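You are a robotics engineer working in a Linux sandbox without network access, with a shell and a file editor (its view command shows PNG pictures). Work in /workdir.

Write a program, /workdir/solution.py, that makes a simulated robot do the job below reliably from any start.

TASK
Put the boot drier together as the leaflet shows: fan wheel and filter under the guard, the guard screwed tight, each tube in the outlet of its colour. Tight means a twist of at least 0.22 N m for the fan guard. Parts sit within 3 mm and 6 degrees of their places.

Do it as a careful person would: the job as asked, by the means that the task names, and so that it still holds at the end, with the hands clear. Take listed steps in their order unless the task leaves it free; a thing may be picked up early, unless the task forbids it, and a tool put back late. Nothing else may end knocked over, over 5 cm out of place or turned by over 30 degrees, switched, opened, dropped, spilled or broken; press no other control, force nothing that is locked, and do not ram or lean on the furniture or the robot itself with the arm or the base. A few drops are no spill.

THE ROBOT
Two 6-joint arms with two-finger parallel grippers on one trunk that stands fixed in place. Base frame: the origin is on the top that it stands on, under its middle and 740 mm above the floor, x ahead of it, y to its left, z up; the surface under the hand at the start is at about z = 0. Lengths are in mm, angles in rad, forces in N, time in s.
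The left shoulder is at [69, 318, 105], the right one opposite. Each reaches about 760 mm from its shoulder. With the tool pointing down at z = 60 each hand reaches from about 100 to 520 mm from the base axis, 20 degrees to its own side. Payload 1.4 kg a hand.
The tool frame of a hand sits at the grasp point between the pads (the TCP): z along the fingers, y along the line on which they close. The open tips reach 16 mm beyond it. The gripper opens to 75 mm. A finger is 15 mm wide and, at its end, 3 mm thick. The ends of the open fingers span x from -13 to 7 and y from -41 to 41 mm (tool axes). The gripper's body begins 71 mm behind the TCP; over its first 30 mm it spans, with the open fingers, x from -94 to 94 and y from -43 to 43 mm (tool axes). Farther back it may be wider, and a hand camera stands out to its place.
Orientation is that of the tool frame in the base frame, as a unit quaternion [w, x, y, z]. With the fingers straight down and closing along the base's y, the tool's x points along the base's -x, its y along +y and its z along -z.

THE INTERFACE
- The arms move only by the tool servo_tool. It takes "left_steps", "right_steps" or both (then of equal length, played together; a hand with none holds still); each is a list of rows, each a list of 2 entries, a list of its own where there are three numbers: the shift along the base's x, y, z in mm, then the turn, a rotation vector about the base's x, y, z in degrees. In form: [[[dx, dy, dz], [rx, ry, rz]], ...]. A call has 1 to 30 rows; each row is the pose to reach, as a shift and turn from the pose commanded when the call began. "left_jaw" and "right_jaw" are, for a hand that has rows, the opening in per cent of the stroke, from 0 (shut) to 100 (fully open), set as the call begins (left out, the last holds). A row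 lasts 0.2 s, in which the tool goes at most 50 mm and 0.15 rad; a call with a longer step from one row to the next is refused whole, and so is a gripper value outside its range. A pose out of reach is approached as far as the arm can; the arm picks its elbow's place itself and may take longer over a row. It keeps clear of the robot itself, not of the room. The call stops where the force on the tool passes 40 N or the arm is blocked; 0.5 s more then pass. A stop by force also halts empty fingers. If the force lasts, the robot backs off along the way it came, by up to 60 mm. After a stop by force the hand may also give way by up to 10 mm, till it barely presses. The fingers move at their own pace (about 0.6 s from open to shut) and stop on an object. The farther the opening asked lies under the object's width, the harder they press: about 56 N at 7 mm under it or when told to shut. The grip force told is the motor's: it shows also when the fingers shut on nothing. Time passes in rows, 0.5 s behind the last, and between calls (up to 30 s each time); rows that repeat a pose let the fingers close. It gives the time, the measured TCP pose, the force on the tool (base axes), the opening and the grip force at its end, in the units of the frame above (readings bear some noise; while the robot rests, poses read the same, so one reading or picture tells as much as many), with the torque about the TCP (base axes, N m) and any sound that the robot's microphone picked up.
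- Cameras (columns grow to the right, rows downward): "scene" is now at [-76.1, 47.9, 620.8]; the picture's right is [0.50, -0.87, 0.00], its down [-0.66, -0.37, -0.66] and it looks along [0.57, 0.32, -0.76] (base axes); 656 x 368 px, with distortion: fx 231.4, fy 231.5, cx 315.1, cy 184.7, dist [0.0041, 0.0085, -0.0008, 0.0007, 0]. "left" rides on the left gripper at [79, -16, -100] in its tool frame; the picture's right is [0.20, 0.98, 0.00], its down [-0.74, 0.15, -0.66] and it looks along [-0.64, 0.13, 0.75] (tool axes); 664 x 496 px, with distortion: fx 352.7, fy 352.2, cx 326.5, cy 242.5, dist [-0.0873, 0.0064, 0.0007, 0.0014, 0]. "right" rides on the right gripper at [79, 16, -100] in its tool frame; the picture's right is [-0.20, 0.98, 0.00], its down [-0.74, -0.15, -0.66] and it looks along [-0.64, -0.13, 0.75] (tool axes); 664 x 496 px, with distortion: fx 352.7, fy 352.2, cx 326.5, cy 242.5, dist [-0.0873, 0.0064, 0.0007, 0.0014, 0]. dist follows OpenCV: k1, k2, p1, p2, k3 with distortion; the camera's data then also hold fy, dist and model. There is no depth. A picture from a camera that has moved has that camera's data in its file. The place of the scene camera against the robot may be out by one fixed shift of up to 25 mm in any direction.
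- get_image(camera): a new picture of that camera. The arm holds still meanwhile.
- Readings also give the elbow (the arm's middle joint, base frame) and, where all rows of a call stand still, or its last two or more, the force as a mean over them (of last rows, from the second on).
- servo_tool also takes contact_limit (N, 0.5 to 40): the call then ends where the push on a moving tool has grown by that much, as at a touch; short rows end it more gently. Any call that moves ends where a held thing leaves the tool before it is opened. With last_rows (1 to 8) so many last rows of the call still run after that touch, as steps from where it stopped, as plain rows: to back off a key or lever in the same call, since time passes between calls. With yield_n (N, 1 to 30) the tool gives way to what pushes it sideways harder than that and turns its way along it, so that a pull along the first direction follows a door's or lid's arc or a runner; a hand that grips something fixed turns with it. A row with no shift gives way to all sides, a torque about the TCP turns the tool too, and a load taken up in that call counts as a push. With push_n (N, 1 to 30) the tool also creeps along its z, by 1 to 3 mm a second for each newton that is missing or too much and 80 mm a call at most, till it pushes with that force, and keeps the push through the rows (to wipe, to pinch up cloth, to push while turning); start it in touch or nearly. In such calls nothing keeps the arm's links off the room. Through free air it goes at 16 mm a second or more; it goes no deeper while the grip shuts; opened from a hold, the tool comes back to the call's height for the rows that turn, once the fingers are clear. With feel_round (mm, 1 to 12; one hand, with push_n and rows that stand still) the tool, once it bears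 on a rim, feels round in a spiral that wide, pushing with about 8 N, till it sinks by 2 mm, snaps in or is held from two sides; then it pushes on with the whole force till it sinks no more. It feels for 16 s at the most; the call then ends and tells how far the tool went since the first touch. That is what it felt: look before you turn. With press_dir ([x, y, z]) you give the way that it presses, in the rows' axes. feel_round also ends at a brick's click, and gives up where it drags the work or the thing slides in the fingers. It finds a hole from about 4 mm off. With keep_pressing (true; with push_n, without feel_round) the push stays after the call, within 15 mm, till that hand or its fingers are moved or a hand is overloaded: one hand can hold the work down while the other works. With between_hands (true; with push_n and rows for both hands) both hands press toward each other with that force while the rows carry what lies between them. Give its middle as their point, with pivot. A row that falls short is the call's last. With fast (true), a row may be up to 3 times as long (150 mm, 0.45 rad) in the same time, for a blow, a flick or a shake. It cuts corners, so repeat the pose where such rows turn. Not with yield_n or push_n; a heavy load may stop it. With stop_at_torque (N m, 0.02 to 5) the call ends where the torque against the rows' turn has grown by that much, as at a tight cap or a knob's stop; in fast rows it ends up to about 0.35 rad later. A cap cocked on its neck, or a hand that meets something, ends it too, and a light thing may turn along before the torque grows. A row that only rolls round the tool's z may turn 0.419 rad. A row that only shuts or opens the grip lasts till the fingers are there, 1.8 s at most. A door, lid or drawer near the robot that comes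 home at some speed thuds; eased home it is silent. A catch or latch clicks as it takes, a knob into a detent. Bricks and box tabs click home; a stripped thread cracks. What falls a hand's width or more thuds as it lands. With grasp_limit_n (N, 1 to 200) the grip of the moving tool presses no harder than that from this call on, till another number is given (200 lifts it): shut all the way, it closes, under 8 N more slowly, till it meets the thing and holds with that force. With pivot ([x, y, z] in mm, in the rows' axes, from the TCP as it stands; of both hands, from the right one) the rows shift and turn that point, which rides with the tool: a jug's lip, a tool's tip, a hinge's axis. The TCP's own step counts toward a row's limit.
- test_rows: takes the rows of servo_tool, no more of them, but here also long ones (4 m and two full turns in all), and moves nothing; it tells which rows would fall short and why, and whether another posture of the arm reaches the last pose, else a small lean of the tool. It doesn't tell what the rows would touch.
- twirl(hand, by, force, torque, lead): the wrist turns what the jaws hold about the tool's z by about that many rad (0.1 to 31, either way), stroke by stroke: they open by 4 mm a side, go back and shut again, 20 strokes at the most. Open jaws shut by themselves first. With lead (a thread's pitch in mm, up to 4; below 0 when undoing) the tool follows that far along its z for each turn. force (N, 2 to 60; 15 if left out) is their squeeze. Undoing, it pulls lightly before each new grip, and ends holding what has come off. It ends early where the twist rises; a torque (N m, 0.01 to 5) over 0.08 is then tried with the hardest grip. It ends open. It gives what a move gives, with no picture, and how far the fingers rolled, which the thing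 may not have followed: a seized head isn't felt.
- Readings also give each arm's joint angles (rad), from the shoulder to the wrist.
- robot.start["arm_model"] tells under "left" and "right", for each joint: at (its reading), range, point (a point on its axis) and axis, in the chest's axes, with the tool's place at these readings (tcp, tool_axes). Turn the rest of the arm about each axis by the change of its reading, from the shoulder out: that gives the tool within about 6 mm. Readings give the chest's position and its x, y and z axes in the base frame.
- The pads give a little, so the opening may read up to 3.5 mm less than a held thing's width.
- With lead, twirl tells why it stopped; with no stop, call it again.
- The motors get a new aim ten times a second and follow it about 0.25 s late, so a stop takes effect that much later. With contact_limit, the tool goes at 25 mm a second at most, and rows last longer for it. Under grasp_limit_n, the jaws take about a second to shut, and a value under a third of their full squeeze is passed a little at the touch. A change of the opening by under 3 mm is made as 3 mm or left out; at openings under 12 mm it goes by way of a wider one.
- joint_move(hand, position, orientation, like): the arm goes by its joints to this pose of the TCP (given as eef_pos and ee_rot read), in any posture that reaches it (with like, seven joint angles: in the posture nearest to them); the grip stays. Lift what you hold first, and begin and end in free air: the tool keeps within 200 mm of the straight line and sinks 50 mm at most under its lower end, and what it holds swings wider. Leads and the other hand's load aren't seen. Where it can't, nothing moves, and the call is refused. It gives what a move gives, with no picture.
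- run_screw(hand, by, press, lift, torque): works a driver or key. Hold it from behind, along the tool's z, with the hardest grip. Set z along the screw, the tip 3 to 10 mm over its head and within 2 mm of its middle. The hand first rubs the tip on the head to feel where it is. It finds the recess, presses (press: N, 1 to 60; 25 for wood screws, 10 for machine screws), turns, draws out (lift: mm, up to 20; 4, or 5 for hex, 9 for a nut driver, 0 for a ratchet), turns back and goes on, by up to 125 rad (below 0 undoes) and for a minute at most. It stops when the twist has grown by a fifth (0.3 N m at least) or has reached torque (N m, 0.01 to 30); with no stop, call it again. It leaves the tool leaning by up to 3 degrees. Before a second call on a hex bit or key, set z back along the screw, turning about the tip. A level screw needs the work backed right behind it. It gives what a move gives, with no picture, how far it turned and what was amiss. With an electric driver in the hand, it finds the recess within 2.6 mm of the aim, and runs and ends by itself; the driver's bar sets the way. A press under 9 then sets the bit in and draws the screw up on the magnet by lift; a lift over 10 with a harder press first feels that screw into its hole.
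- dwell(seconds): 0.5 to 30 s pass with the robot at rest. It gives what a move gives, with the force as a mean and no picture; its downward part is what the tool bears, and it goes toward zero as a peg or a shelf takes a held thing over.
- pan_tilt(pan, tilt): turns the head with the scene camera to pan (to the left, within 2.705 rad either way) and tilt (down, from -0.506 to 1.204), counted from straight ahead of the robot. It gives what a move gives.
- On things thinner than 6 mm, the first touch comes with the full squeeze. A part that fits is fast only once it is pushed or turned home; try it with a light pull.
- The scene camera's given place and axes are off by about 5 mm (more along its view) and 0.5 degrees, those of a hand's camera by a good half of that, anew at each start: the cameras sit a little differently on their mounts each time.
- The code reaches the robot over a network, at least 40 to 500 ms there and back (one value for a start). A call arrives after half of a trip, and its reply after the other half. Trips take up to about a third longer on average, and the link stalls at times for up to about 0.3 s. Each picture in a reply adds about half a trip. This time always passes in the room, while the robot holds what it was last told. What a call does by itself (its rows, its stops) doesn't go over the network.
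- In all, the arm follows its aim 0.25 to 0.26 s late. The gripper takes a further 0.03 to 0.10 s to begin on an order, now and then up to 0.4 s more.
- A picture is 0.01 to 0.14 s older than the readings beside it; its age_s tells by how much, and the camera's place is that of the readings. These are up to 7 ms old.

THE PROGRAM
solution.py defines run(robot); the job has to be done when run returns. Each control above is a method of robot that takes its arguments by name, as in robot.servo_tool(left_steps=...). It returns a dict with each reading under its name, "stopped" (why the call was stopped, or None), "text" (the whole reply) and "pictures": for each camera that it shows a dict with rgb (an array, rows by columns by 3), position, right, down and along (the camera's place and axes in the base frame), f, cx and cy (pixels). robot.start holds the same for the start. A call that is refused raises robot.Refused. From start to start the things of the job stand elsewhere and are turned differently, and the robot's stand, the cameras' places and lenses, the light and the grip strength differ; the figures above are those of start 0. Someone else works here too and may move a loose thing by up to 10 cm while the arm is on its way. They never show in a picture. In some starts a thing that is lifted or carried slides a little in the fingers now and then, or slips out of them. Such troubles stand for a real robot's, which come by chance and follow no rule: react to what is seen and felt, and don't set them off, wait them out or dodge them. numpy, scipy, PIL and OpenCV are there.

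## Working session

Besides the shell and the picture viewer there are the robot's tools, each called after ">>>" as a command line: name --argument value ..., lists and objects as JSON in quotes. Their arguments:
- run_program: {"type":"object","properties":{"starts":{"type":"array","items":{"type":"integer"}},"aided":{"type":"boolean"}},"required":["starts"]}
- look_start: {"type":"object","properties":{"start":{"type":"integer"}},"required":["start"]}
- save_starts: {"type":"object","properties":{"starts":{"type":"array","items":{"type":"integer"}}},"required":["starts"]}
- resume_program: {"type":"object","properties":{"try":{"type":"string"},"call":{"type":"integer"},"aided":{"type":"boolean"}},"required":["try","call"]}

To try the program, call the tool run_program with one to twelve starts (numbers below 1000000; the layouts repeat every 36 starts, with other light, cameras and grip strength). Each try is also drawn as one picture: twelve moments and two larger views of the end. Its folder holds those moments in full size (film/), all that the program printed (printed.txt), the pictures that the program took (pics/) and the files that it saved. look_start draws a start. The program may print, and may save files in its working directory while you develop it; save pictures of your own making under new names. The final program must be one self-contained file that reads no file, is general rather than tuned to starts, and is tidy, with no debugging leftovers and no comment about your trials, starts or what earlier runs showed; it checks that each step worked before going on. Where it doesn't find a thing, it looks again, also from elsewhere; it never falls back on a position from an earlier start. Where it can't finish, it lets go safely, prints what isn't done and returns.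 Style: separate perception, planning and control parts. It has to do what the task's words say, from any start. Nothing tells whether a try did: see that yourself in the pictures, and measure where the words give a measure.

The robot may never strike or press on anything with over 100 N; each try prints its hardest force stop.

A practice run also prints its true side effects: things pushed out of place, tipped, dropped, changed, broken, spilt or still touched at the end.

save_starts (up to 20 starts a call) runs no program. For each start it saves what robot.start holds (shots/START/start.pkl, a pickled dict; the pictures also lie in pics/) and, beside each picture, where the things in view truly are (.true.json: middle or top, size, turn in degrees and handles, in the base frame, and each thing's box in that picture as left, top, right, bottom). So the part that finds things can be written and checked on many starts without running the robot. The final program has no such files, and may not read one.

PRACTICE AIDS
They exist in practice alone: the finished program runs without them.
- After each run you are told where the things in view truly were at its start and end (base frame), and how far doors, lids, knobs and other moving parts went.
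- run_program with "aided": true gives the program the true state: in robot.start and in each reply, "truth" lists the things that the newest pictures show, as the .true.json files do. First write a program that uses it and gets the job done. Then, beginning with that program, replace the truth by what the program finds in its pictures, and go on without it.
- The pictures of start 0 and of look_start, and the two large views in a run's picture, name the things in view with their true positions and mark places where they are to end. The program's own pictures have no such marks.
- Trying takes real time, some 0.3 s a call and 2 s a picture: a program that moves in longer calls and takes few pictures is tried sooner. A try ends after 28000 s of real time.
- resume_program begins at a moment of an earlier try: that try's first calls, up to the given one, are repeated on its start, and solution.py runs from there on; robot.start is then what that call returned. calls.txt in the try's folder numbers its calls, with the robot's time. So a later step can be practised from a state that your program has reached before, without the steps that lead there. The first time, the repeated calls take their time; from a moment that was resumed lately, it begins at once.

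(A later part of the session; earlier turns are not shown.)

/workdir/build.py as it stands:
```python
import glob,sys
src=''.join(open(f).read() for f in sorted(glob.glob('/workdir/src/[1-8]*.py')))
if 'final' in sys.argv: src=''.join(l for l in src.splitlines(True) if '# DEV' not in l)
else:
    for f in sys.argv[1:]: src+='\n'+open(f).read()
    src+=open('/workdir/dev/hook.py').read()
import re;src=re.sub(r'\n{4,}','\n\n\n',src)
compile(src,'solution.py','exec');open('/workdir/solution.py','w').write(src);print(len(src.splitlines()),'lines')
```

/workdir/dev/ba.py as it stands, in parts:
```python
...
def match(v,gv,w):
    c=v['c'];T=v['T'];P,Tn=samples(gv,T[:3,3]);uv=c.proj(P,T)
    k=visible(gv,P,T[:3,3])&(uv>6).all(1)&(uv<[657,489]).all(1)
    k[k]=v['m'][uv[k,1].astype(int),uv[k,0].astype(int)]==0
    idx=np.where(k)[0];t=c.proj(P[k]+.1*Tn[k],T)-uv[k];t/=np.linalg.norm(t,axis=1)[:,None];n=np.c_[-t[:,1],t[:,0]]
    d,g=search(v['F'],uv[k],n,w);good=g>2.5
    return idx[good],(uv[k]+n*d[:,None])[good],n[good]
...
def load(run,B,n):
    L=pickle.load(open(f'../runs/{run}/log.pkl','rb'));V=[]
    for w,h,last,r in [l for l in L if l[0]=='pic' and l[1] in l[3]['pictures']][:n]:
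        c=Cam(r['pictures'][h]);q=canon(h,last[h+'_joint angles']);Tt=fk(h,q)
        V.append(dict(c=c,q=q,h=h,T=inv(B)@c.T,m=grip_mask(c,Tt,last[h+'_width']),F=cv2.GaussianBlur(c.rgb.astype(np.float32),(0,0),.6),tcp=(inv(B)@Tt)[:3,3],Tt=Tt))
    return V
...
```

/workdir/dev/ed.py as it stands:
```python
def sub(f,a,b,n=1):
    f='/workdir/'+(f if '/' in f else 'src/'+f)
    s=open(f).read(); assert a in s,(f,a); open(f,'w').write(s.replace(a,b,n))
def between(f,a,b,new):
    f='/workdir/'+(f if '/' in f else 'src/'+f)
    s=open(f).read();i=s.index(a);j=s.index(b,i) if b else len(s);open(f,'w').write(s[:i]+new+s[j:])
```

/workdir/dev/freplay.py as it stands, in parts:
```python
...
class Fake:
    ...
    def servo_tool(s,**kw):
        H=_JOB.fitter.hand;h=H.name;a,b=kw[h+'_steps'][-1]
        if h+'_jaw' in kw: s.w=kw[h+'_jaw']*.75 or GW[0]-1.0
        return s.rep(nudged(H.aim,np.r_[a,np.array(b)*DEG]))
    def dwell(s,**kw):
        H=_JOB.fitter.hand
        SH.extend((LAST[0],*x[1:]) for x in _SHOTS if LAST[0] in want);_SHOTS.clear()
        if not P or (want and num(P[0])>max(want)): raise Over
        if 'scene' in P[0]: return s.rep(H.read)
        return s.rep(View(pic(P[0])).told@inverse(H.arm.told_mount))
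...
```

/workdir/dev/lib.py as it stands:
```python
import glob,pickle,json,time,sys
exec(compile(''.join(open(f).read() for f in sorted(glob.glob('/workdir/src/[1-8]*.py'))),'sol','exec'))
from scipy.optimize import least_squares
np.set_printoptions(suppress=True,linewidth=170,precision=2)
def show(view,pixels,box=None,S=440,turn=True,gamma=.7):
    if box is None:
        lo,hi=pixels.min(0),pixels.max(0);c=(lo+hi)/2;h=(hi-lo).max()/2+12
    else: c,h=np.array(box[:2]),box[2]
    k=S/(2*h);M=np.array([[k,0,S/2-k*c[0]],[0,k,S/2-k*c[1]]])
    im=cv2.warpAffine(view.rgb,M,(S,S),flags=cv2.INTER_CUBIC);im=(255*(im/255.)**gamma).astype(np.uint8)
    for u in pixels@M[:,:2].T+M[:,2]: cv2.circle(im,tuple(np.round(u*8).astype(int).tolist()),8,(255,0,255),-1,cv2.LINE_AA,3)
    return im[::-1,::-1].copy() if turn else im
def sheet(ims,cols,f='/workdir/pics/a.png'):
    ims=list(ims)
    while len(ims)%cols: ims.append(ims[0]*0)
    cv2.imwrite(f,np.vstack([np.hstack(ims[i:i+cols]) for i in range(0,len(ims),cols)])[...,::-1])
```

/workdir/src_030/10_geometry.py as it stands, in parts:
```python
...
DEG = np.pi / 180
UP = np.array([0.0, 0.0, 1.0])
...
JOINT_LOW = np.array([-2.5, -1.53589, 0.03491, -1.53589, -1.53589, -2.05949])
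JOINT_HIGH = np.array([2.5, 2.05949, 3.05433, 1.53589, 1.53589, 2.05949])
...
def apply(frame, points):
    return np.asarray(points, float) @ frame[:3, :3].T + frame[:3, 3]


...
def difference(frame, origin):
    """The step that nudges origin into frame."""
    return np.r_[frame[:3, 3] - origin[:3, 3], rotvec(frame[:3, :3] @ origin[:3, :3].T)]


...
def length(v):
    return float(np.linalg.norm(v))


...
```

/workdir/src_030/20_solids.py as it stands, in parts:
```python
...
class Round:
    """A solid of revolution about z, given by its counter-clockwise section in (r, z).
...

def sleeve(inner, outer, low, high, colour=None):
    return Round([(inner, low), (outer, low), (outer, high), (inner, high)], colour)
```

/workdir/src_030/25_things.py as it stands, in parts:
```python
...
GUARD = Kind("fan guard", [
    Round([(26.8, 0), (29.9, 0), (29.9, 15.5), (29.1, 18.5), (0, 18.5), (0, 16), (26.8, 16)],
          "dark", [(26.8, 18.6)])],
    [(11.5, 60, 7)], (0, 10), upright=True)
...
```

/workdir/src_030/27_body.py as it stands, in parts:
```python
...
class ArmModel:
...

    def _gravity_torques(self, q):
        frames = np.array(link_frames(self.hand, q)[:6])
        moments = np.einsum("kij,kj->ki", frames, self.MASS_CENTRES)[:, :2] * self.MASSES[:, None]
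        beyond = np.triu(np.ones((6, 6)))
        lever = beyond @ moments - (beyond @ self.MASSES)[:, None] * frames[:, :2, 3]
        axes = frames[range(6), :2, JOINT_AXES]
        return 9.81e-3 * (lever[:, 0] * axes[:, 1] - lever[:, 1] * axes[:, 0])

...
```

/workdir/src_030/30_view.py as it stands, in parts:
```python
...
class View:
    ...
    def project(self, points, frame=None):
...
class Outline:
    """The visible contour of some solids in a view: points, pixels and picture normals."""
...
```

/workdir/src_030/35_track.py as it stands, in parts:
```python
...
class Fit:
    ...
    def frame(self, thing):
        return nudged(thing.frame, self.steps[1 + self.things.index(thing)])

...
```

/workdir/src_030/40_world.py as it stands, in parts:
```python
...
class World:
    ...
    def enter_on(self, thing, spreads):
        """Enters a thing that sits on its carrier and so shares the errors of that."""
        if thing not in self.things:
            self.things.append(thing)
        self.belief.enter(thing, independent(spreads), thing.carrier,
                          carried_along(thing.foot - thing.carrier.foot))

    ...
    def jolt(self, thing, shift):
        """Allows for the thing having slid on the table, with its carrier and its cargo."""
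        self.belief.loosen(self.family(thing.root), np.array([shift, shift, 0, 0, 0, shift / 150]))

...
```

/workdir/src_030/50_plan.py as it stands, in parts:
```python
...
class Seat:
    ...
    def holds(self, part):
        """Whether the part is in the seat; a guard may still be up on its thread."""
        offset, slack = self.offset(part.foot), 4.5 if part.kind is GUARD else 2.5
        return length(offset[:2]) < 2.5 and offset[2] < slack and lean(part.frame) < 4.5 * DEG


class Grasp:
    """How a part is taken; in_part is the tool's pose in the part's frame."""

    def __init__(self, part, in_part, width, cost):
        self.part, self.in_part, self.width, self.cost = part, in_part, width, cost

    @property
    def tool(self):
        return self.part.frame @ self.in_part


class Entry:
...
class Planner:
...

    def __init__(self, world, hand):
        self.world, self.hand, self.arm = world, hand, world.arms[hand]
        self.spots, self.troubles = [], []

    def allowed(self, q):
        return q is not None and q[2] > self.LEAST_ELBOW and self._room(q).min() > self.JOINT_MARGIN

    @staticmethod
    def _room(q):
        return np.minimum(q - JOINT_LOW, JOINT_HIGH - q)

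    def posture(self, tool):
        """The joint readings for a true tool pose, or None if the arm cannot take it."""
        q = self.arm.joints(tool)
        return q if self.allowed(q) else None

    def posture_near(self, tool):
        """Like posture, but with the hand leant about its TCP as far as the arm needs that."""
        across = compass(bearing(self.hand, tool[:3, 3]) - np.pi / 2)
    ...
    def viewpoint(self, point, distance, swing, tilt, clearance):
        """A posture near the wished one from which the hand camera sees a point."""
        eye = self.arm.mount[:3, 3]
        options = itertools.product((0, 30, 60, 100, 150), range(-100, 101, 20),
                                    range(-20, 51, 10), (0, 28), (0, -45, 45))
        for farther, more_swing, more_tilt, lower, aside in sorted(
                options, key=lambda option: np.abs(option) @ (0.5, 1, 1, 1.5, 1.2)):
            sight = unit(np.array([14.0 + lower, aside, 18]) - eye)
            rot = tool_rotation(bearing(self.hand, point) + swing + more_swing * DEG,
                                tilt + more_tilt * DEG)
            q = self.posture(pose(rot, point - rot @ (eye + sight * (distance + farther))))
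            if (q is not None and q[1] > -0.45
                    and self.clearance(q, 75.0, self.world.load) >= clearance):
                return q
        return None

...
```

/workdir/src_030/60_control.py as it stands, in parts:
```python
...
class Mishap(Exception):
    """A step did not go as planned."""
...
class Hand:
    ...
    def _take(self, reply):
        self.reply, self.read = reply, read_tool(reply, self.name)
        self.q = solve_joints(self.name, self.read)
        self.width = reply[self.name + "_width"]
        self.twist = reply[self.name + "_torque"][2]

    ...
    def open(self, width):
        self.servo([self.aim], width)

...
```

>>> run_program --starts '[1021,121,103,85]' --aided true

```text
start 1021: the program ran to its end; ended at 65 s after 30 calls; force stops 1, the hardest at 40 N; side effects: none; picture: runs/033_start1021/film.png
truly, at the start (base frame, mm): fan wheel middle [402.0, 382.0, 10.0], turned -159.0 degrees; air filter middle [370.0, 280.0, 6.0], turned -131.0 degrees; charcoal pot middle [567.0, 403.0, 15.0], turned -146.0 degrees; charcoal pot middle [296.0, 307.0, 15.0], turned -163.0 degrees; glove tube middle [774.0, 444.0, 45.0], turned -155.0 degrees; glove nozzle middle [148.0, 81.0, 42.0], turned -123.0 degrees; boot tube middle [808.0, 371.0, 60.0], turned -155.0 degrees; boot nozzle middle [215.0, 37.0, 37.0], turned -123.0 degrees; boot tube middle [744.0, 342.0, 60.0], turned -155.0 degrees; boot nozzle middle [176.0, -21.0, 37.0], turned -123.0 degrees; glove tube middle [710.0, 414.0, 45.0], turned -155.0 degrees; glove nozzle middle [109.0, 23.0, 42.0], turned -123.0 degrees; fan guard middle [293.0, 217.0, 10.0], turned -128.0 degrees; nozzle holder middle [162.0, 30.0, 11.0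], turned -123.0 degrees; leaflet middle [701.0, 31.0, 133.0], turned -137.0 degrees
truly, at the end (base frame, mm): fan wheel middle [402.0, 382.0, 10.0], turned -159.0 degrees; air filter middle [370.0, 280.0, 6.0], turned -131.0 degrees; charcoal pot middle [567.0, 403.0, 15.0], turned -146.0 degrees; charcoal pot middle [296.0, 307.0, 15.0], turned -163.0 degrees; glove tube middle [774.0, 444.0, 45.0], turned -155.0 degrees; glove nozzle middle [148.0, 81.0, 42.0], turned -123.0 degrees; boot tube middle [808.0, 371.0, 60.0], turned -155.0 degrees; boot nozzle middle [215.0, 37.0, 37.0], turned -123.0 degrees; boot tube middle [744.0, 342.0, 60.0], turned -155.0 degrees; boot nozzle middle [176.0, -21.0, 37.0], turned -123.0 degrees; glove tube middle [710.0, 414.0, 45.0], turned -155.0 degrees; glove nozzle middle [109.0, 23.0, 42.0], turned -123.0 degrees; fan guard middle [293.0, 217.0, 10.0], turned -128.0 degrees; tube board middle [759.0, 393.0, 11.0], turned -155.0 degrees; blower base middle [467.0, 198.0, 35.0], turned -135.0 degrees; leaflet middle [701.0, 31.0, 133.0], turned -137.0 degrees
1.4 0.9:[ 0  0 -1] 3mm 3N | 0.75:[ 0  1 -4] 8mm 2N | 0.65:[ 1  0 -6] 15mm 5N | 0.55:[ -2   3 -11] 21mm 9N | 0.46:[  0   8 -18] 34mm 36N
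1.0 0.9:[1 0 0] 4mm 4N | 0.75:[ 0  1 -1] 1mm 2N | 0.65:[-1  1  0] 2mm 5N | 0.55:[ 1 -2  1] 4mm 4N | 0.46:[ 1  3 -1] 16mm 9N
0.3 0.9:[1 0 1] 5mm 2N | 0.75:[-1  1 -1] 4mm 4N | 0.65:[-2  2 -1] 6mm 3N | 0.55:[-1  2 -1] 1mm 4N | STOP | 0.46:[2 8 2] 58mm 2NS
calls 31 mishaps {'ped in row 9 (left hand): the force on the too': 1}

start 121: the program ran to its end; ended at 55 s after 29 calls; force stops 2, the hardest at 40 N; side effects: none; picture: runs/033_start121/film.png
truly, at the start (base frame, mm): fan wheel middle [402.0, 382.0, 10.0], turned -159.0 degrees; air filter middle [370.0, 280.0, 6.0], turned -131.0 degrees; charcoal pot middle [567.0, 403.0, 15.0], turned -146.0 degrees; charcoal pot middle [296.0, 307.0, 15.0], turned -163.0 degrees; glove tube middle [774.0, 444.0, 45.0], turned -155.0 degrees; glove nozzle middle [148.0, 81.0, 42.0], turned -123.0 degrees; boot tube middle [808.0, 371.0, 60.0], turned -155.0 degrees; boot nozzle middle [215.0, 37.0, 37.0], turned -123.0 degrees; boot tube middle [744.0, 342.0, 60.0], turned -155.0 degrees; boot nozzle middle [176.0, -21.0, 37.0], turned -123.0 degrees; glove tube middle [710.0, 414.0, 45.0], turned -155.0 degrees; glove nozzle middle [109.0, 23.0, 42.0], turned -123.0 degrees; fan guard middle [293.0, 217.0, 10.0], turned -128.0 degrees; nozzle holder middle [162.0, 30.0, 11.0], turned -123.0 degrees; leaflet middle [701.0, 31.0, 133.0], turned -137.0 degrees
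truly, at the end (base frame, mm): fan wheel middle [402.0, 382.0, 10.0], turned -159.0 degrees; air filter middle [370.0, 280.0, 6.0], turned -131.0 degrees; charcoal pot middle [567.0, 403.0, 15.0], turned -146.0 degrees; charcoal pot middle [296.0, 307.0, 15.0], turned -163.0 degrees; glove tube middle [774.0, 444.0, 45.0], turned -155.0 degrees; glove nozzle middle [148.0, 81.0, 42.0], turned -123.0 degrees; boot tube middle [808.0, 371.0, 60.0], turned -155.0 degrees; boot nozzle middle [215.0, 37.0, 37.0], turned -123.0 degrees; boot tube middle [744.0, 342.0, 60.0], turned -155.0 degrees; boot nozzle middle [176.0, -21.0, 37.0], turned -123.0 degrees; glove tube middle [710.0, 414.0, 45.0], turned -155.0 degrees; glove nozzle middle [109.0, 23.0, 42.0], turned -123.0 degrees; fan guard middle [293.0, 217.0, 10.0], turned -128.0 degrees; tube board middle [759.0, 393.0, 11.0], turned -155.0 degrees; nozzle holder middle [162.0, 30.0, 11.0], turned -123.0 degrees; blower base middle [467.0, 198.0, 35.0], turned -135.0 degrees
1.4 0.9:[-2  2 -1] 3mm 3N | 0.75:[ 0  1 -4] 8mm 1N | 0.65:[-2  2 -6] 12mm 3N | 0.55:[  0  -1 -11] 29mm 5N | 0.46:[ -1   5 -17] 33mm 18N
1.0 0.9:[1 0 1] 4mm 1N | 0.75:[-1  1 -1] 2mm 3N | 0.65:[0 0 0] 1mm 3N | 0.55:[1 0 1] 4mm 3N | STOP | 0.46:[4 6 4] 47mm 2NS
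0.3 0.9:[ 0 -1 -2] 13mm 3N | 0.75:[ 0 -2 -2] 15mm 3N | 0.65:[-2  0 -4] 20mm 4N | 0.55:[-1 -2 -3] 21mm 8N | STOP | 0.46:[-2  7 -3] 14mm 5NS
calls 30 mishaps {'ped in row 8 (left hand): the force on the too': 1, 'ped in row 3 (left hand): the force on the too': 1}

start 103: the program ran to its end; ended at 67 s after 31 calls; force stops 0; side effects: none; picture: runs/033_start103/film.png
truly, at the start (base frame, mm): fan wheel middle [433.0, 402.0, 10.0], turned -168.0 degrees; air filter middle [335.0, 305.0, 6.0], turned -135.0 degrees; charcoal pot middle [388.0, 452.0, 15.0], turned -134.0 degrees; charcoal pot middle [193.0, 142.0, 15.0], turned -130.0 degrees; glove tube middle [588.0, 517.0, 45.0], turned -109.0 degrees; glove nozzle middle [260.0, 27.0, 42.0], turned -105.0 degrees; boot tube middle [664.0, 491.0, 60.0], turned -109.0 degrees; boot nozzle middle [337.0, 6.0, 37.0], turned -105.0 degrees; boot tube middle [641.0, 425.0, 60.0], turned -109.0 degrees; boot nozzle middle [319.0, -61.0, 37.0], turned -105.0 degrees; glove tube middle [566.0, 450.0, 45.0], turned -109.0 degrees; glove nozzle middle [242.0, -41.0, 42.0], turned -105.0 degrees; fan guard middle [266.0, 258.0, 10.0], turned -105.0 degrees; nozzle holder middle [289.0, -17.0, 11.0], turned -105.0 degrees
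truly, at the end (base frame, mm): fan wheel middle [433.0, 402.0, 10.0], turned -168.0 degrees; air filter middle [335.0, 305.0, 6.0], turned -135.0 degrees; charcoal pot middle [388.0, 452.0, 15.0], turned -134.0 degrees; charcoal pot middle [193.0, 142.0, 15.0], turned -130.0 degrees; glove nozzle middle [260.0, 27.0, 42.0], turned -105.0 degrees; boot tube middle [664.0, 491.0, 60.0], turned -109.0 degrees; boot nozzle middle [337.0, 6.0, 37.0], turned -105.0 degrees; boot tube middle [641.0, 425.0, 60.0], turned -109.0 degrees; boot nozzle middle [319.0, -61.0, 37.0], turned -105.0 degrees; glove tube middle [566.0, 450.0, 45.0], turned -109.0 degrees; glove nozzle middle [242.0, -41.0, 42.0], turned -105.0 degrees; fan guard middle [266.0, 258.0, 10.0], turned -105.0 degrees; nozzle holder middle [289.0, -17.0, 11.0], turned -105.0 degrees; tube board middle [615.0, 471.0, 11.0], turned -109.0 degrees; leaflet middle [672.0, 132.0, 133.0], turned -116.0 degrees
1.4 0.9:[0 0 0] 3mm 3N | 0.75:[ 0 -1  1] 3mm 2N | 0.65:[-1  1  0] 2mm 2N | 0.55:[-1  0  0] 2mm 2N | 0.46:[-3  6 -3] 3mm 2N
1.0 0.9:[1 0 0] 4mm 2N | 0.75:[ 0 -1  1] 3mm 3N | 0.65:[ 0 -1  1] 3mm 1N | 0.55:[-1  1  0] 2mm 2N | 0.46:[-1  2 -1] 1mm 3N
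0.3 0.9:[0 1 0] 3mm 2N | 0.75:[-1  0  0] 3mm 4N | 0.65:[-1  2 -1] 4mm 3N | 0.55:[-1  0  0] 3mm 2N | 0.46:[-1  1  0] 4mm 2N
calls 32 mishaps {}

start 85: the program ran to its end; ended at 59 s after 30 calls; force stops 1, the hardest at 40 N; side effects: none; picture: runs/033_start85/film.png
truly, at the start (base frame, mm): fan wheel middle [402.0, 382.0, 10.0], turned -159.0 degrees; air filter middle [370.0, 280.0, 6.0], turned -131.0 degrees; charcoal pot middle [567.0, 403.0, 15.0], turned -146.0 degrees; charcoal pot middle [296.0, 307.0, 15.0], turned -163.0 degrees; glove tube middle [774.0, 444.0, 45.0], turned -155.0 degrees; glove nozzle middle [148.0, 81.0, 42.0], turned -123.0 degrees; boot tube middle [808.0, 371.0, 60.0], turned -155.0 degrees; boot nozzle middle [215.0, 37.0, 37.0], turned -123.0 degrees; boot tube middle [744.0, 342.0, 60.0], turned -155.0 degrees; boot nozzle middle [176.0, -21.0, 37.0], turned -123.0 degrees; glove tube middle [710.0, 414.0, 45.0], turned -155.0 degrees; glove nozzle middle [109.0, 23.0, 42.0], turned -123.0 degrees; fan guard middle [293.0, 217.0, 10.0], turned -128.0 degrees; nozzle holder middle [162.0, 30.0, 11.0], turned -123.0 degrees; leaflet middle [701.0, 31.0, 133.0], turned -137.0 degrees
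truly, at the end (base frame, mm): fan wheel middle [402.0, 382.0, 10.0], turned -159.0 degrees; air filter middle [370.0, 280.0, 6.0], turned -131.0 degrees; charcoal pot middle [567.0, 403.0, 15.0], turned -146.0 degrees; charcoal pot middle [296.0, 307.0, 15.0], turned -163.0 degrees; glove tube middle [774.0, 444.0, 45.0], turned -155.0 degrees; glove nozzle middle [148.0, 81.0, 42.0], turned -123.0 degrees; boot tube middle [808.0, 371.0, 60.0], turned -155.0 degrees; boot nozzle middle [215.0, 37.0, 37.0], turned -123.0 degrees; boot tube middle [744.0, 342.0, 60.0], turned -155.0 degrees; boot nozzle middle [176.0, -21.0, 37.0], turned -123.0 degrees; glove tube middle [710.0, 414.0, 45.0], turned -155.0 degrees; glove nozzle middle [109.0, 23.0, 42.0], turned -123.0 degrees; fan guard middle [293.0, 217.0, 10.0], turned -128.0 degrees; tube board middle [759.0, 393.0, 11.0], turned -155.0 degrees; blower base middle [467.0, 198.0, 35.0], turned -135.0 degrees; leaflet middle [701.0, 31.0, 133.0], turned -137.0 degrees
1.4 0.9:[-2  2 -1] 3mm 2N | 0.75:[-1  1 -4] 9mm 4N | 0.65:[-2  3 -7] 11mm 4N | 0.55:[ -1   2 -10] 22mm 1N | 0.46:[ -2   6 -17] 33mm 22N
1.0 0.9:[ 1 -1  1] 4mm 3N | 0.75:[-1  1  0] 1mm 3N | 0.65:[ 0 -1  0] 3mm 4N | 0.55:[0 0 0] 1mm 3N | 0.46:[1 6 0] 28mm 11N
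0.3 0.9:[1 0 1] 5mm 4N | 0.75:[-1  1 -1] 4mm 3N | 0.65:[0 0 0] 3mm 1N | 0.55:[-1  1 -1] 7mm 9N | STOP | 0.46:[3 8 2] 60mm 7NS
calls 31 mishaps {'ped in row 9 (left hand): the force on the too': 1}
```

```bash
cd /workdir && cat dev/plan_t.py; python - <<'E'
import glob,pickle,numpy as np
np.set_printoptions(suppress=True,precision=1,linewidth=200)
R={}
for f in sorted(glob.glob('/workdir/runs/0[23]*/log.pkl')):
    if int(f.split('/')[3][:3])<23 or '033' in f: continue
    L=pickle.load(open(f,'rb'));m=[(9,0)];w=[0]
    for n,(name,kw,r) in enumerate(L):
        if name=='servo_tool' and 'refused' not in r:
            h='left' if 'left_steps' in kw else 'right'
            if r[h+'_grip_force']>20: m.append((r[h+'_joint angles'][3],n));w.append(r[h+'_joint angles'][4])
    s=int(f.split('start')[1].split('/')[0]);R.setdefault(s%36,[]).append(f"{f.split('/')[3][1:3]}/{s}:{min(m)[0]:.2f},{max(w):.2f}")
for k in sorted(R): print(k,*R[k])
for f in sorted(glob.glob('/workdir/runs/0[23]*/errors.pkl')):
    s=int(f.split('start')[1].split('/')[0])
    if s%36 in(13,25) and '033' not in f:
        e=pickle.load(open(f,'rb'))[1].reshape(5,6);print(s,np.degrees(e[0]),np.degrees(e[1]),e[2,:3],e[3,:3],np.degrees(e[3,3:]))
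E
```

```text
from lib import *
class R: pass
def note(*a): pass
import lib;lib.note=note
for s in eval(sys.argv[1]):
    t0=time.time();r=R();r.start=pickle.load(open(f'../shots/{s}/start.pkl','rb'))
    A=Assembly(r);w=A.world;w.arms[A.fitter.hand.name].errors=np.random.default_rng(s+int(sys.argv[2])).multivariate_normal(np.zeros(30),A.fitter.hand.arm.prior());w.survey(w.scene_view(r.start['pictures']['scene']))
    tr=[t for f in glob.glob(f'../shots/{s}/pics/*.true.json') for t in json.load(open(f))['things']]
    g=[t for t in tr if t['name']=='air filter'][0];sh=np.r_[g['centre'][:2]-w.all_of(FILTER)[0].foot[:2],0]
    for t in w.things:
        t.frame=shifted(t.frame,sh)
        if t.kind is not LEAFLET: w.seen_closely.add(t)
    lf=[(w.all_of(LEAFLET)[0].foot[:2]-t['centre'][:2]).round() for t in tr if t['name']=='leaflet'][:1]
    h=min(HANDS,key=lambda h:length(w.base.foot-arm_foot(h)));P=Planner(w,h);base=w.base
    seats=[Seat(WHEEL, base, WELL_AT, WELL_TOP,SHAFT_TOP, DECK,0),Seat(FILTER, base, WELL_AT, WELL_TOP,WELL_TOP, WELL_TOP - 4,3*DEG),Seat(GUARD, base, WELL_AT, WELL_TOP + 8,WELL_TOP + 8, WELL_TOP - 4,-3*DEG)]+[Seat(POT, base, at, SOCKET_TOP,SOCKET_TOP, DECK,8*DEG) for at in SOCKETS_AT]+[Seat(GLOVE_TUBE, base, at, OUTLET_TOP,OUTLET_TOP, DECK,8*DEG) for at in GLOVE_OUTLETS_AT]+[Seat(BOOT_TUBE, base, at, OUTLET_TOP,OUTLET_TOP, DECK,8*DEG) for at in BOOT_OUTLETS_AT]
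    out=[]
    for seat in seats:
        ps=[p for p in w.all_of(seat.kind) if p not in w.family(base)]
        if not ps: out.append('?');continue
        gs=[g for g in (P.grasp(p,seat) for p in ps) if g]
        if not gs: out.append(seat.kind.name+' NONE');p=ps[0]
        else:
            g=min(gs,key=lambda g:g.cost);p=g.part;pre=P.posture_near(backed_off(g.tool,40))
            w.things.remove(p);e=P.entry(seat,Load(p,inverse(g.in_part),g.width));w.things.append(p)
            flag=('' if pre is not None and P.clearance(pre,opening_for(g.width))>0 else '!')+('E' if e is None else 'c' if e.cant!=seat.cant else '')
            if g.cost>3 or flag: out.append(f"{seat.kind.name[:7]}:{np.arctan2(g.in_part[2,0]*-1,-g.in_part[2,2])/DEG:.0f}/{g.cost:.1f}"+flag)
        v0=P.viewpoint(p.middle,220,0,15*DEG,20)
        p.frame,p.carrier=seat.frame(seat.home),seat.host
        if v0 is None: out.append('V0'+seat.kind.name)
        if P.viewpoint(p.middle,185,0,5*DEG,12) is None: out.append('V1'+seat.kind.name)
        if seat.kind in(GLOVE_TUBE,BOOT_TUBE): seats.append(Seat(GLOVE_NOZZLE if seat.kind is GLOVE_TUBE else BOOT_NOZZLE,p,(0,0),seat.kind.height,seat.kind.height,seat.kind.height-16,8*DEG,3))
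    print(s,h[0],f'{time.time()-t0:.0f}s',*lf,' '.join(out))
0 23/36:0.84,1.32 28/108:1.21,1.32 29/1008:0.92,1.32
1 23/37:0.85,1.33 28/109:1.28,1.35 29/1009:0.94,1.33
2 23/38:0.76,1.32 26/110:0.73,1.38 29/1010:0.83,1.30
3 23/39:0.73,1.34 29/1011:0.86,1.32
4 25/76:0.94,1.33 26/112:1.25,1.30 29/1012:0.94,1.30
5 24/77:0.82,1.36 29/1013:0.84,1.36
6 28/114:1.17,1.46 29/1014:0.73,1.31
7 23/43:0.76,1.42 29/1015:0.88,1.39
8 28/116:1.14,1.38 29/1016:0.83,1.34
9 24/81:0.86,1.36 29/1017:0.83,1.37
10 29/1018:0.81,1.38
11 26/119:0.82,1.29 29/1019:0.81,1.31
12 23/48:0.74,1.31
13 23/121:0.78,1.28 23/85:0.60,1.29 24/157:0.58,1.31 31/1021:0.88,1.28
14 24/86:0.85,1.41
15 24/87:0.96,1.32 28/123:1.42,1.32
16 24/88:0.95,1.33
17 24/89:0.89,1.33
18 24/90:0.89,1.45
19 24/91:0.89,1.33
20 24/92:0.88,1.38
21 23/57:0.80,1.30
23 24/95:0.85,1.37
25 23/61:0.49,1.41 25/97:0.83,1.34 26/97:1.36,1.32 27/133:2.06,1.04 27/97:0.59,1.34 28/133:1.52,1.35
27 23/63:0.81,1.29
28 24/100:0.92,1.33
29 25/101:1.61,1.10 26/101:0.85,1.34 27/137:0.81,1.35
31 25/103:1.61,0.96 26/103:0.75,1.38 27/139:0.81,1.35 28/103:1.31,1.29
33 25/105:0.77,1.51 26/105:1.78,0.86 27/105:0.87,1.32 28/105:1.44,1.28
34 23/70:0.48,1.40
35 25/107:0.71,1.32 26/107:0.89,1.29 27/107:0.83,1.32
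121 [-0.6  0.  -0.2  7.9 -1.4  1.1] [0.  0.  0.  0.1 0.5 0. ] [-0.4  0.4 -0.3] [29.6  2.5 -8.2] [ 0.6 -0.6 -1.2]
61 [-0.2 -0.   0.4 -2.7 -0.7 -1.7] [0.  0.  0.1 0.1 0.2 0. ] [ 0.3  0.1 -0.1] [-6.4  3.7  2.6] [-0.1 -0.7 -0.5]
85 [-0.1  0.2 -0.5  7.9 -1.6  1.3] [0.  0.  0.1 0.2 0.4 0. ] [ 0.9  0.1 -0.6] [32.3 -3.4 -9.5] [ 0.6 -0.7 -0.2]
157 [-0.1 -0.1 -0.3  7.9 -1.7  1.3] [0.  0.  0.1 0.1 0.2 0. ] [ 0.4 -0.4  0.3] [32.  -3.5 -8.4] [ 0.6 -0.6  0. ]
97 [ 0.1  0.   0.1 -2.5 -0.6 -1.6] [0.  0.  0.1 0.1 0.6 0. ] [ 0.5 -0.4  0.2] [-8.  -2.9  2.8] [-0.1 -0.6  0.2]
97 [ 0.1 -0.6  0.6 -2.6 -0.6 -1.6] [0.  0.  0.1 0.2 0.4 0. ] [ 0.4 -0.1 -0.9] [-6.7 -3.   0.6] [ 0.  -0.4  0.3]
133 [-0.  -0.1  0.3 -2.7 -0.4 -1.4] [0.  0.  0.1 0.1 0.2 0. ] [-1.1  0.3 -0.1] [-9.4 -0.6  1.1] [ 0.  -0.6 -0.1]
97 [ 0.1 -0.2  0.3 -2.8 -0.6 -1.6] [ 0.   0.   0.1  0.1 -0.   0. ] [ 0.5 -0.3  0.2] [-7.  -2.5  3.7] [-0.1 -0.6  0.3]
133 [-0.  -0.6  0.8 -2.7 -0.5 -1.6] [0.  0.  0.1 0.2 0.2 0. ] [-1.   0.2 -0.1] [-7.9 -0.5  1.6] [-0.2 -0.6 -0.1]
1021 [-0.1 -0.4 -0.1  7.7 -1.7  0.8] [ 0.   0.1  0.1  0.1 -0.3  0. ] [ 0.2 -0.3  0.5] [30.5 -3.1 -7.4] [ 0.6 -0.6 -0.1]
```

```bash
cd /workdir && python - <<'E'
import glob,re,numpy as np
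np.set_printoptions(suppress=True,precision=1,linewidth=200)
R={}
for f in sorted(glob.glob('/workdir/runs/0[23]*/notes.txt')):
    if int(f.split('/')[3][:3])<24: continue
    for l in open(f):
        if l.startswith('=='): k=' '.join(l.split()[1:3])
        m=re.match(r'  placed \[(.*?)\] (\S+)',l)
        if m: R.setdefault(k,[]).append([*map(float,m[1].split()),float(m[2])])
for k,v in R.items():
    v=np.array(v);print(k,len(v),'xy',np.percentile(np.hypot(v[:,0],v[:,1]),[50,95,100]),'z',np.percentile(v[:,2],[0,5,50,95,100]),'lean',np.percentile(v[:,3],[50,95,100]))
E
grep -h "misplaced" runs/02[4-9]*/notes.txt | cut -c1-100 | head -30; grep -c "freer" runs/029*/notes.txt; grep -n "_room\|LEAST_ELBOW\|come_to_rest" src/*.py; grep -n "def leave" -A18 src/70_job.py
```

```text
fan wheel 52 xy [0.4 0.7 0.8] z [-1.1 -0.9 -0.6 -0.3 -0.2] lean [0.7 0.9 1.3]
air filter 49 xy [0.4 0.7 0.9] z [0.3 0.3 0.6 0.8 0.9] lean [0.2 0.4 0.5]
fan guard 45 xy [0.5 0.8 1.4] z [0.8 0.9 1.1 1.7 3.1] lean [0.9 1.2 2.3]
charcoal pot 75 xy [0.6 0.9 1.1] z [-0.2  0.1  0.9  1.8  2.1] lean [0.5 1.  1.7]
glove tube 70 xy [0.9 1.3 1.5] z [-2.5 -2.1 -0.8  1.4  1.6] lean [1.9 2.3 2.5]
boot tube 70 xy [0.4 0.9 1.1] z [0.1 1.1 1.5 2.  2.2] lean [0.2 0.5 0.9]
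glove nozzle 64 xy [0.7 1.4 1.8] z [-0.1  0.   0.6  1.3  1.5] lean [0.8 1.3 1.6]
boot nozzle 62 xy [0.4 0.9 1. ] z [-0.6 -0.3  0.3  0.9  1. ] lean [0.7 0.9 1.1]
  misplaced [-0.  0.  0.] 0.00 T[17.4 -1.2 10.4] 38
  misplaced [-2.4 -3.6  2.3] 9.17 T[-2.7  2.6  1.2] 10
  misplaced [-4.4 -2.1  2.4] 10.29 T[-0.7  2.5  1.2] 11
runs/029_start1008/notes.txt:0
runs/029_start1009/notes.txt:0
runs/029_start1010/notes.txt:3
runs/029_start1011/notes.txt:0
runs/029_start1012/notes.txt:3
runs/029_start1013/notes.txt:0
runs/029_start1014/notes.txt:2
runs/029_start1015/notes.txt:2
runs/029_start1016/notes.txt:0
runs/029_start1017/notes.txt:0
runs/029_start1018/notes.txt:4
runs/029_start1019/notes.txt:0
src/50_plan.py:114:    JOINT_MARGIN, LEAST_ELBOW, EASY_ELBOW = 0.05, 0.45, 0.9
src/50_plan.py:122:        return q is not None and q[2] > self.LEAST_ELBOW and self._room(q).min() > self.JOINT_MARGIN
src/50_plan.py:125:    def _room(q):
src/50_plan.py:146:        return (0.3 * abs(q[5]) + 0.3 * abs(q[4]) + 3 * np.maximum(0.25 - self._room(q), 0).sum()
src/50_plan.py:321:                    if q is None or self._room(q)[5] < 0.12 or self.clearance(q, 75.0) < least:
src/50_plan.py:336:            if (rough is not None and self._room(rough).min() > -0.1
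src/60_control.py:114:    def come_to_rest(self):
src/70_job.py:29:        self.hand.come_to_rest()
297:    def leave(self, seat):
298-        """Leaves the load in its seat, and checks that it sits there."""
299-        world, part = self.world, seat.part
300-        world.load = None
301-        part.frame, part.carrier = seat.frame(seat.home), seat.host
302-        world.jolt(seat.host, 1.5)
303-        world.enter_on(part, [0.8, 0.8, 2.0, 2 * DEG, 2 * DEG, 0])
304-        self.let_go(part)
305-        if not self.inspect(part, seat.holds):
306-            note("  misplaced", seat.offset(part.foot), lean(part.frame) / DEG, _true(self, seat))  # DEV
307-            seat.misses += 1
308-            raise Mishap(f"the {seat.kind.name} does not sit in its place")
309-        note("  placed", seat.offset(part.foot), lean(part.frame) / DEG, _true(self, seat))  # DEV
310-
311-    def screw(self, seat, most, sense=1):
312-        """Turns the guard in, or with sense -1 out, by up to most, with new grips between.
313-
314-        Returns whether it has ended because the twist stayed up.
315-        """
```

```bash
cd /workdir && python - <<'E'
import json,glob
for t in json.load(open(glob.glob('/workdir/shots/0/pics/*scene.true.json')[0]))['things']: print(t['name'],t.get('size'),t['centre'])
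E
grep -B3 -A0 "placed" runs/029_start1009/notes.txt | grep -A2 " pic " | cut -c1-170 | sed -n '21,36p'
```

```text
fan wheel [43.0, 42.0, 20.0] [381.0, 386.0, 10.0]
air filter [52.0, 52.0, 12.0] [333.0, 331.0, 6.0]
charcoal pot [24.0, 24.0, 30.0] [343.0, 433.0, 15.0]
charcoal pot [24.0, 24.0, 30.0] [234.0, 355.0, 15.0]
glove tube [30.0, 29.0, 70.0] [547.0, 583.0, 45.0]
glove nozzle [32.0, 32.0, 71.0] [265.0, 28.0, 42.0]
boot tube [30.0, 29.0, 100.0] [626.0, 576.0, 60.0]
boot nozzle [48.0, 48.0, 62.0] [337.0, -6.0, 37.0]
boot tube [30.0, 29.0, 100.0] [620.0, 506.0, 60.0]
boot nozzle [48.0, 48.0, 62.0] [307.0, -69.0, 37.0]
glove tube [30.0, 29.0, 70.0] [541.0, 513.0, 45.0]
glove nozzle [32.0, 32.0, 71.0] [235.0, -35.0, 42.0]
fan guard [60.0, 57.0, 19.0] [257.0, 274.0, 10.0]
nozzle holder [130.0, 140.0, 22.0] [286.0, -21.0, 11.0]
tube board [130.0, 140.0, 21.0] [583.0, 544.0, 11.0]
244 pic left
    cam [-0.5  0.3  0.4] [-0.   0.1  0. ] blba:1.8 gltu:1.7 botu:1.8 botu:1.8 chpo:1.8 gltu:1.6[-1.3 -0.5 -0.9]
  placed [ 0.9 -0.6 -0.9] 1.93 
--
268 pic left
    cam [-0.2 -0.8  0.3] [ 0.3  0.  -0.1] blba:1.8 bono:1.6 bono:1.7 fagu:1.8 chpo:1.8 gltu:1.6[-0.6  1.3 -1.6]
  placed [ 0.5 -0.9 -1.6] 2.13 
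--
293 pic left
    cam [ 0.  -0.2  0.6] [0.1 0.1 0. ] blba:2.0 botu:1.8 fagu:1.3 chpo:1.7 gltu:1.6 botu:1.8[-0.6 -0.9  1.4]
  placed [ 0.6 -0.1  1.4] 0.09 
--
319 pic left
    cam [ 0.2 -0.1  0.7] [ 0.1  0.1 -0. ] blba:1.9 fagu:1.4 chpo:1.6 chpo:1.8 gltu:1.6 gltu:1.6 botu:1.8 botu:1.7[-0.2 -0.8  1.7]
  placed [0.4 0.3 1.7] 0.12 
--
```

```bash
cd /workdir && cat >> dev/replay.py <<'E'
if 'part' in args:
    ims=[]
    for n,v,pcs in _SHOTS:
        if n in want:
            sol,fr=pcs[-1];c=v.project(apply(fr,sol.middle+UP*8));S=700;k=S/(sol.extent*4.6);M=np.array([[k,0,S*.3-k*c[0]],[0,k,S/2-k*c[1]]])
            im=cv2.warpAffine((255*(v.rgb/255.)**.65).astype(np.uint8),M,(int(S*.6),S),flags=cv2.INTER_CUBIC)
            for u in Outline(v,v.frame,pcs,pcs).pixels@M[:,:2].T+M[:,2]: cv2.circle(im,tuple(np.round(u*8).astype(int).tolist()),9,(255,0,255),-1,cv2.LINE_AA,3)
            im=im[::-1,::-1].copy();cv2.putText(im,str(n),(5,25),0,.8,(0,255,0),2);ims.append(im)
    cv2.imwrite('/workdir/pics/a.png',np.hstack(ims)[...,::-1])
E
python dev/replay.py 029_start1009 244 268 293 319 part
```

```text
calls 320 mishaps {}
```

View /workdir/pics/a.png

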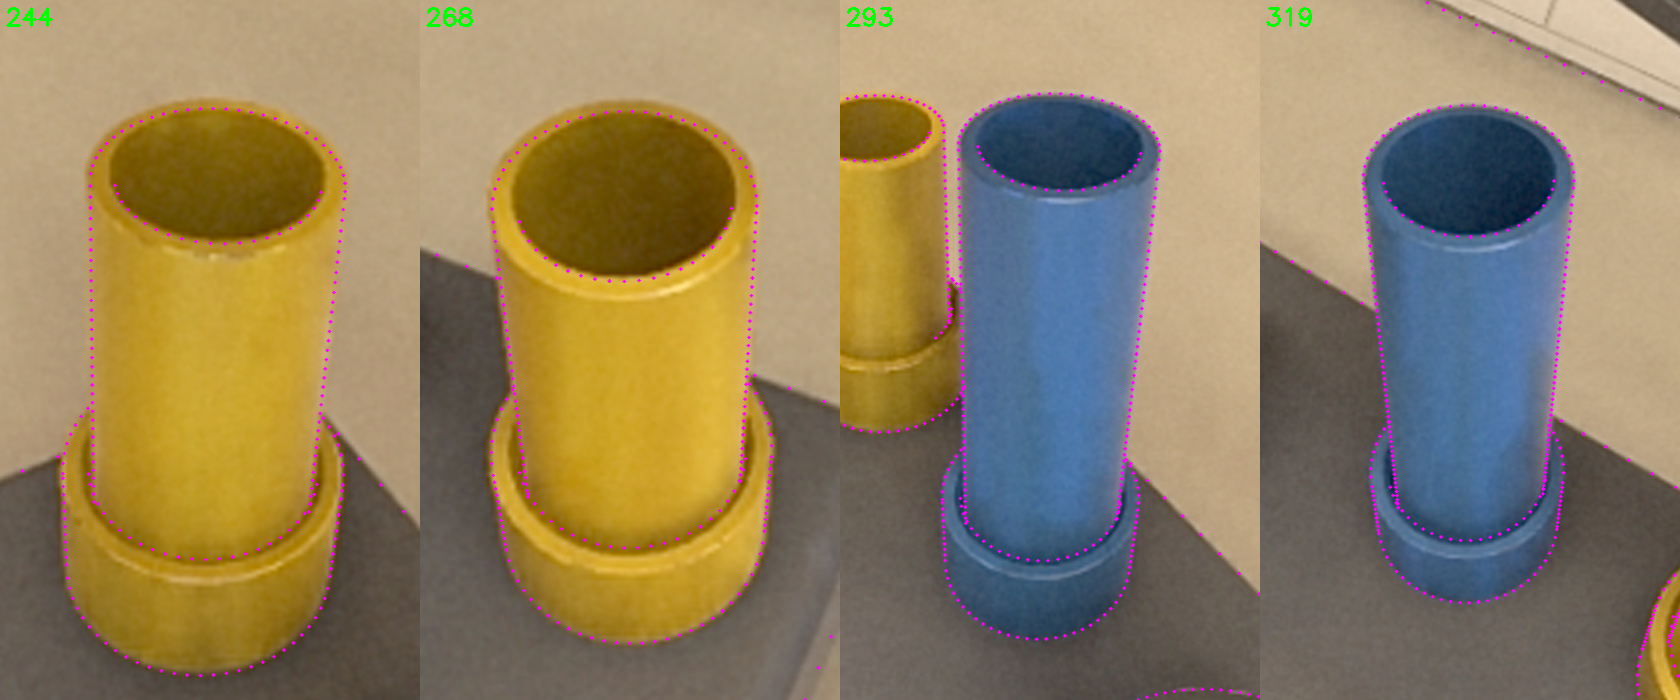

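```bash
cd /workdir && nproc && cat > dev/e.py <<'E'
from ed import *
import glob
M=[f.split('/')[-1] for f in glob.glob('/workdir/src/2*.py') if 'def sleeve' in open(f).read()][0]
sub(M,'''def sleeve(inner, outer, low, high, colour=None):
    return Round([(inner, low), (outer, low), (outer, high), (inner, high)], colour)
''','''def sleeve(inner, outer, low, high, colour=None):
    return Round([(inner, low), (outer, low), (outer, high), (inner, high)], colour,
                 [(inner, high)] if colour else ())
''')
sub(M,'''    def _gravity_torques(self, q):''','''    @property
    def offsets(self):
        return self.errors[:6]

    def _gravity_torques(self, q):''')
sub('50_plan.py','''    @staticmethod
    def _room(q):
        return np.minimum(q - JOINT_LOW, JOINT_HIGH - q)
''','''    def _room(self, q):
        """How far each joint is from its limits, both as it reads and as it truly is."""
        low, high = np.sort([q, q + self.arm.offsets], axis=0)
        return np.minimum(low - JOINT_LOW, JOINT_HIGH - high)
''')
sub('50_plan.py','0.05, 0.45, 0.9','0.05, 0.62, 0.9')
sub('50_plan.py','''            if (q is not None and q[1] > -0.45
''','''            if (q is not None and q[1] > -0.45 and q[2] > 0.8
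''')
sub('50_plan.py','4.5 if part.kind is GUARD else 2.5','4.5 if part.kind is GUARD else 3.0')
E
cd dev && python e.py && cd .. && python build.py && ls shots | tr '\n' ' ' && grep -n "class Seat" -B2 -A26 src/50_plan.py | head -5; sed -n 1,60p src/60_control.py | grep -n "_take\|stopped"
```

```text
2Traceback (most recent call last):
  File "/workdir/dev/e.py", line 10, in <module>
    sub(M,'''    def _gravity_torques(self, q):''','''    @property
    ~~~^^^^^^^^^^^^^^^^^^^^^^^^^^^^^^^^^^^^^^^^^^^^^^^^^^^^^^^^^^^^
        def offsets(self):
        ^^^^^^^^^^^^^^^^^^
            return self.errors[:6]
            ^^^^^^^^^^^^^^^^^^^^^^
    
    
        def _gravity_torques(self, q):''')
        ^^^^^^^^^^^^^^^^^^^^^^^^^^^^^^^^^^
  File "/workdir/dev/ed.py", line 3, in sub
    s=open(f).read(); assert a in s,(f,a); open(f,'w').write(s.replace(a,b,n))
                             ^^^^^^
AssertionError: ('/workdir/src/20_solids.py', '    def _gravity_torques(self, q):')
sed: can't read src/60_control.py: No such file or directory
```

```bash
cd /workdir && ls src && F=$(grep -l "_gravity_torques" src/*.py | xargs basename) && python - "$F" <<'E'
import sys
s=open('dev/e.py').read()
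i=s.index("sub(M,'''def sleeve");j=s.index("sub(M,'''    def _gravity")
s=s[:i]+f"M='{sys.argv[1]}'\n"+s[j:]
s+='''
sub('60_control.py',"""        self.twist = reply[self.name + "_torque"][2]
""","""        self.twist = reply[self.name + "_torque"][2]
        if reply["stopped"] or "out of reach" in reply["text"]:
            self.aim = self.read
        if reply["stopped"]:
            raise Mishap(reply["stopped"])
""")
sub('60_control.py',"""            self._take(self.robot.servo_tool(**options))
""","""            reply = self.robot.servo_tool(**options)
""")
sub('60_control.py',"""        stopped = self.reply["stopped"]
        self.aim = self.read if stopped or "out of reach" in self.reply["text"] else aims[-1]
        if stopped:
            raise Mishap(stopped)
""","""        self.aim = aims[-1]
        self._take(reply)
""")
sub('60_control.py',"""        self._take(self.robot.dwell(seconds=0.7))
""","""        for _ in range(4):
            before = self.read
            self._take(self.robot.dwell(seconds=0.7))
            if length(difference(self.read, before)[:3]) < 2:
                break
""")
'''
open('dev/e.py','w').write(s)
E
(cd dev && python e.py) && python - <<'E'
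import pickle
r=pickle.load(open('/workdir/runs/031_start1021/log.pkl','rb'))[0][2];print(r['stopped'],repr(r['text'][:100]),'out of reach' in r['text'])
E
sed -n '/^class Assembly/,$p' src/70_job.py | sed -n '34,95p'
```

```text
10_geometry.py
20_solids.py
25_things.py
27_body.py
30_view.py
33_search.py
35_track.py
40_world.py
50_plan.py
60_control.py
70_job.py
None 't: 0.0\nleft_eef_pos: [187.1, 627.7, 77.0]\nleft_ee_rot: [-0.009, -0.001, 1.0, -0.003]\nleft_contact_fo' False

    def put_aside(self):
        self.fitter.put_down(self.fitter.planner.resting_places(self.world.load.thing))

    def put_in(self, seat):
        fitter, world = self.fitter, self.world
        if world.load and not world.load.measured:
            self.put_aside()
        if not world.load:
            used = [other.part for other in self.filled]
            spare = [part for part in self.parts if part.kind is seat.kind and part not in used]
            fitter.fetch([seat.part] if seat.part else spare, seat)
        seat.part = world.load.thing
        fitter.insert(seat)
        fitter.leave(seat)

    def tighten(self, seat):
        """Screws the guard tight; if it binds early, undoes it and seats it anew."""
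        fitter, guard = self.fitter, seat.part

        def down(_):
            return seat.holds(guard) and (seat.wound > 9 or seat.offset(guard.foot)[2] < -3.5)

        if guard not in self.world.seen_closely and not fitter.inspect(guard):
            fitter.relocate(self.world.base)
        if not fitter.screw(seat, 25):
            raise Mishap("the fan guard does not get tight")
        self.tight = fitter.inspect(guard, down)
        note("  tightened", self.tight, seat.offset(guard.foot), lean(guard.frame) / DEG, _true(self, seat))  # DEV
        if not self.tight:
            fitter.screw(seat, seat.wound + 1, -1)
            seat.wound = 0.0
            self.persist(self.put_in, seat)
            raise Mishap("the fan guard was askew on its thread")

    def fill(self, seat):
        self.persist(self.put_in, seat)
        self.filled.append(seat)
        return seat

    def check(self):
        """Looks once more at the parts that carry nothing, and puts back any that has come out."""
        for seat in list(self.filled):
            if seat.kind in (POT, GLOVE_NOZZLE, BOOT_NOZZLE):
                if not self.persist(self.fitter.inspect, seat.part, seat.holds):
                    note("  recheck", seat.kind.name, seat.offset(seat.part.foot), _true(self, seat))  # DEV
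                    self.filled.remove(seat)
                    self.fill(seat)

    def assemble(self):
        self.persist(self.fitter.get_bearings)
        self.take_stock()
        base, rim = self.world.base, WELL_TOP
        self.fill(Seat(WHEEL, base, WELL_AT, rim, SHAFT_TOP, DECK, 0))
        self.fill(Seat(FILTER, base, WELL_AT, rim, rim, rim - 4, 3 * DEG))
        thread = self.fill(Seat(GUARD, base, WELL_AT, rim + 8, rim + 8, GUARD_LOOSE, -3 * DEG))
        self.persist(self.tighten, thread)
        for at in SOCKETS_AT:
            self.fill(Seat(POT, base, at, SOCKET_TOP, SOCKET_TOP, DECK, 8 * DEG))
        tubes = [self.fill(Seat(kind, base, at, OUTLET_TOP, OUTLET_TOP, DECK, 8 * DEG)).part
                 for kind, places in ((GLOVE_TUBE, GLOVE_OUTLETS_AT), (BOOT_TUBE, BOOT_OUTLETS_AT))
                 for at in places]
```

```bash
cd /workdir && cat > dev/e.py <<'E'
from ed import *
sub('70_job.py','''    def leave(self, seat):''','''    def presume(self, seat):
        """Starts afresh on the pose of a part that has been put into its seat."""
        seat.part.frame, seat.part.carrier = seat.frame(seat.home), seat.host
        self.world.enter_on(seat.part, [0.8, 0.8, 2.0, 2 * DEG, 2 * DEG, 0])

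    def leave(self, seat):''')
sub('70_job.py','''        part.frame, part.carrier = seat.frame(seat.home), seat.host
        world.jolt(seat.host, 1.5)
        world.enter_on(part, [0.8, 0.8, 2.0, 2 * DEG, 2 * DEG, 0])
''','''        world.jolt(seat.host, 1.5)
        self.presume(seat)
''')
sub('70_job.py','''        seat.part = world.load.thing
''','''        seat.part = world.load.thing
        for under in self.filled:
            if seat.misses and under.part is seat.host:
                fitter.presume(under)
''')
E
(cd dev && python e.py) && python build.py && for r in 029_start1009 029_start1012 030_start1021; do python dev/freplay.py $r >/dev/null; grep -E "^==|placed|MISH" /tmp/notes.txt | awk '/^==/{printf "\n%s %s:",$2,$3;next}{printf "%s",$0}' | head -14; done
```

```text
2574 lines

fan wheel:  placed [-0.1  0.3 -0.4] 0.38 
air filter:  placed [-0.4  0.5  0.9] 0.34 
fan guard:  placed [-0.4  0.2  1.4] 0.89 
charcoal pot:  placed [-0.3 -0.2  1.5] 0.28 
charcoal pot:  placed [-0.2  0.5  1.4] 0.19 
glove tube:  placed [ 0.3 -0.2  1.9] 0.36 
glove tube:  placed [ 0.2 -0.2  2.5] 0.15 
boot tube:  placed [ 0.6 -0.1  2. ] 0.13 
boot tube:  placed [0.4 0.4 2.7] 0.07 
glove nozzle:  placed [ 0.5 -0.1  0. ] 0.34 
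glove nozzle:  placed [-0.2 -0.6  0.9] 0.54 
boot nozzle:  placed [-0.3 -0.3  0.1] 0.75 
boot nozzle:  placed [ 0.1 -0.4 -0.7] 0.56 
fan wheel:  placed [ 0.6  0.3 -0.4] 0.66 
air filter:  placed [-0.1 -0.2  0.8] 0.39 
fan guard:  placed [0.1 0.3 1.5] 0.99 
charcoal pot:  placed [-0.7  0.5  0.8] 0.40 
charcoal pot:  placed [0.9 0.1 1.7] 0.41 
glove tube:  placed [ 0.5 -0.2  1.4] 0.26 
glove tube:  placed [ 0.1 -0.6  2. ] 0.27 
boot tube:  placed [ 0.5 -0.2  1.8] 0.36 
boot tube:  placed [-0.  -0.9  1.6] 0.32 
glove nozzle:  placed [0.3 0.4 1. ] 0.66 
glove nozzle:  placed [-0.3 -0.3 -0.2] 0.43 
boot nozzle:  placed [0.2 0.8 0.7] 1.10 
boot nozzle:  placed [0.6 0.7 0.5] 1.05 
fan wheel:  placed [-0.7 -0.  -0.2] 0.84 
air filter:  placed [-0.   0.4  1.1] 0.32 
fan guard:  placed [-0.4  0.2  1.6] 0.68 
charcoal pot:  placed [-0.7 -0.1  1.4] 0.47 
charcoal pot:  placed [0.1 0.6 0.8] 0.51 
glove tube:  misplaced [-0.  0.  0.] 0.00 !! MISHAP the glove tube does not sit in its place
glove tube:  placed [0. 0. 0.] 0.00 
glove tube:  placed [ 0.  0. -0.] 0.00 
boot tube:!! MISHAP the boot tube is not where it was
```

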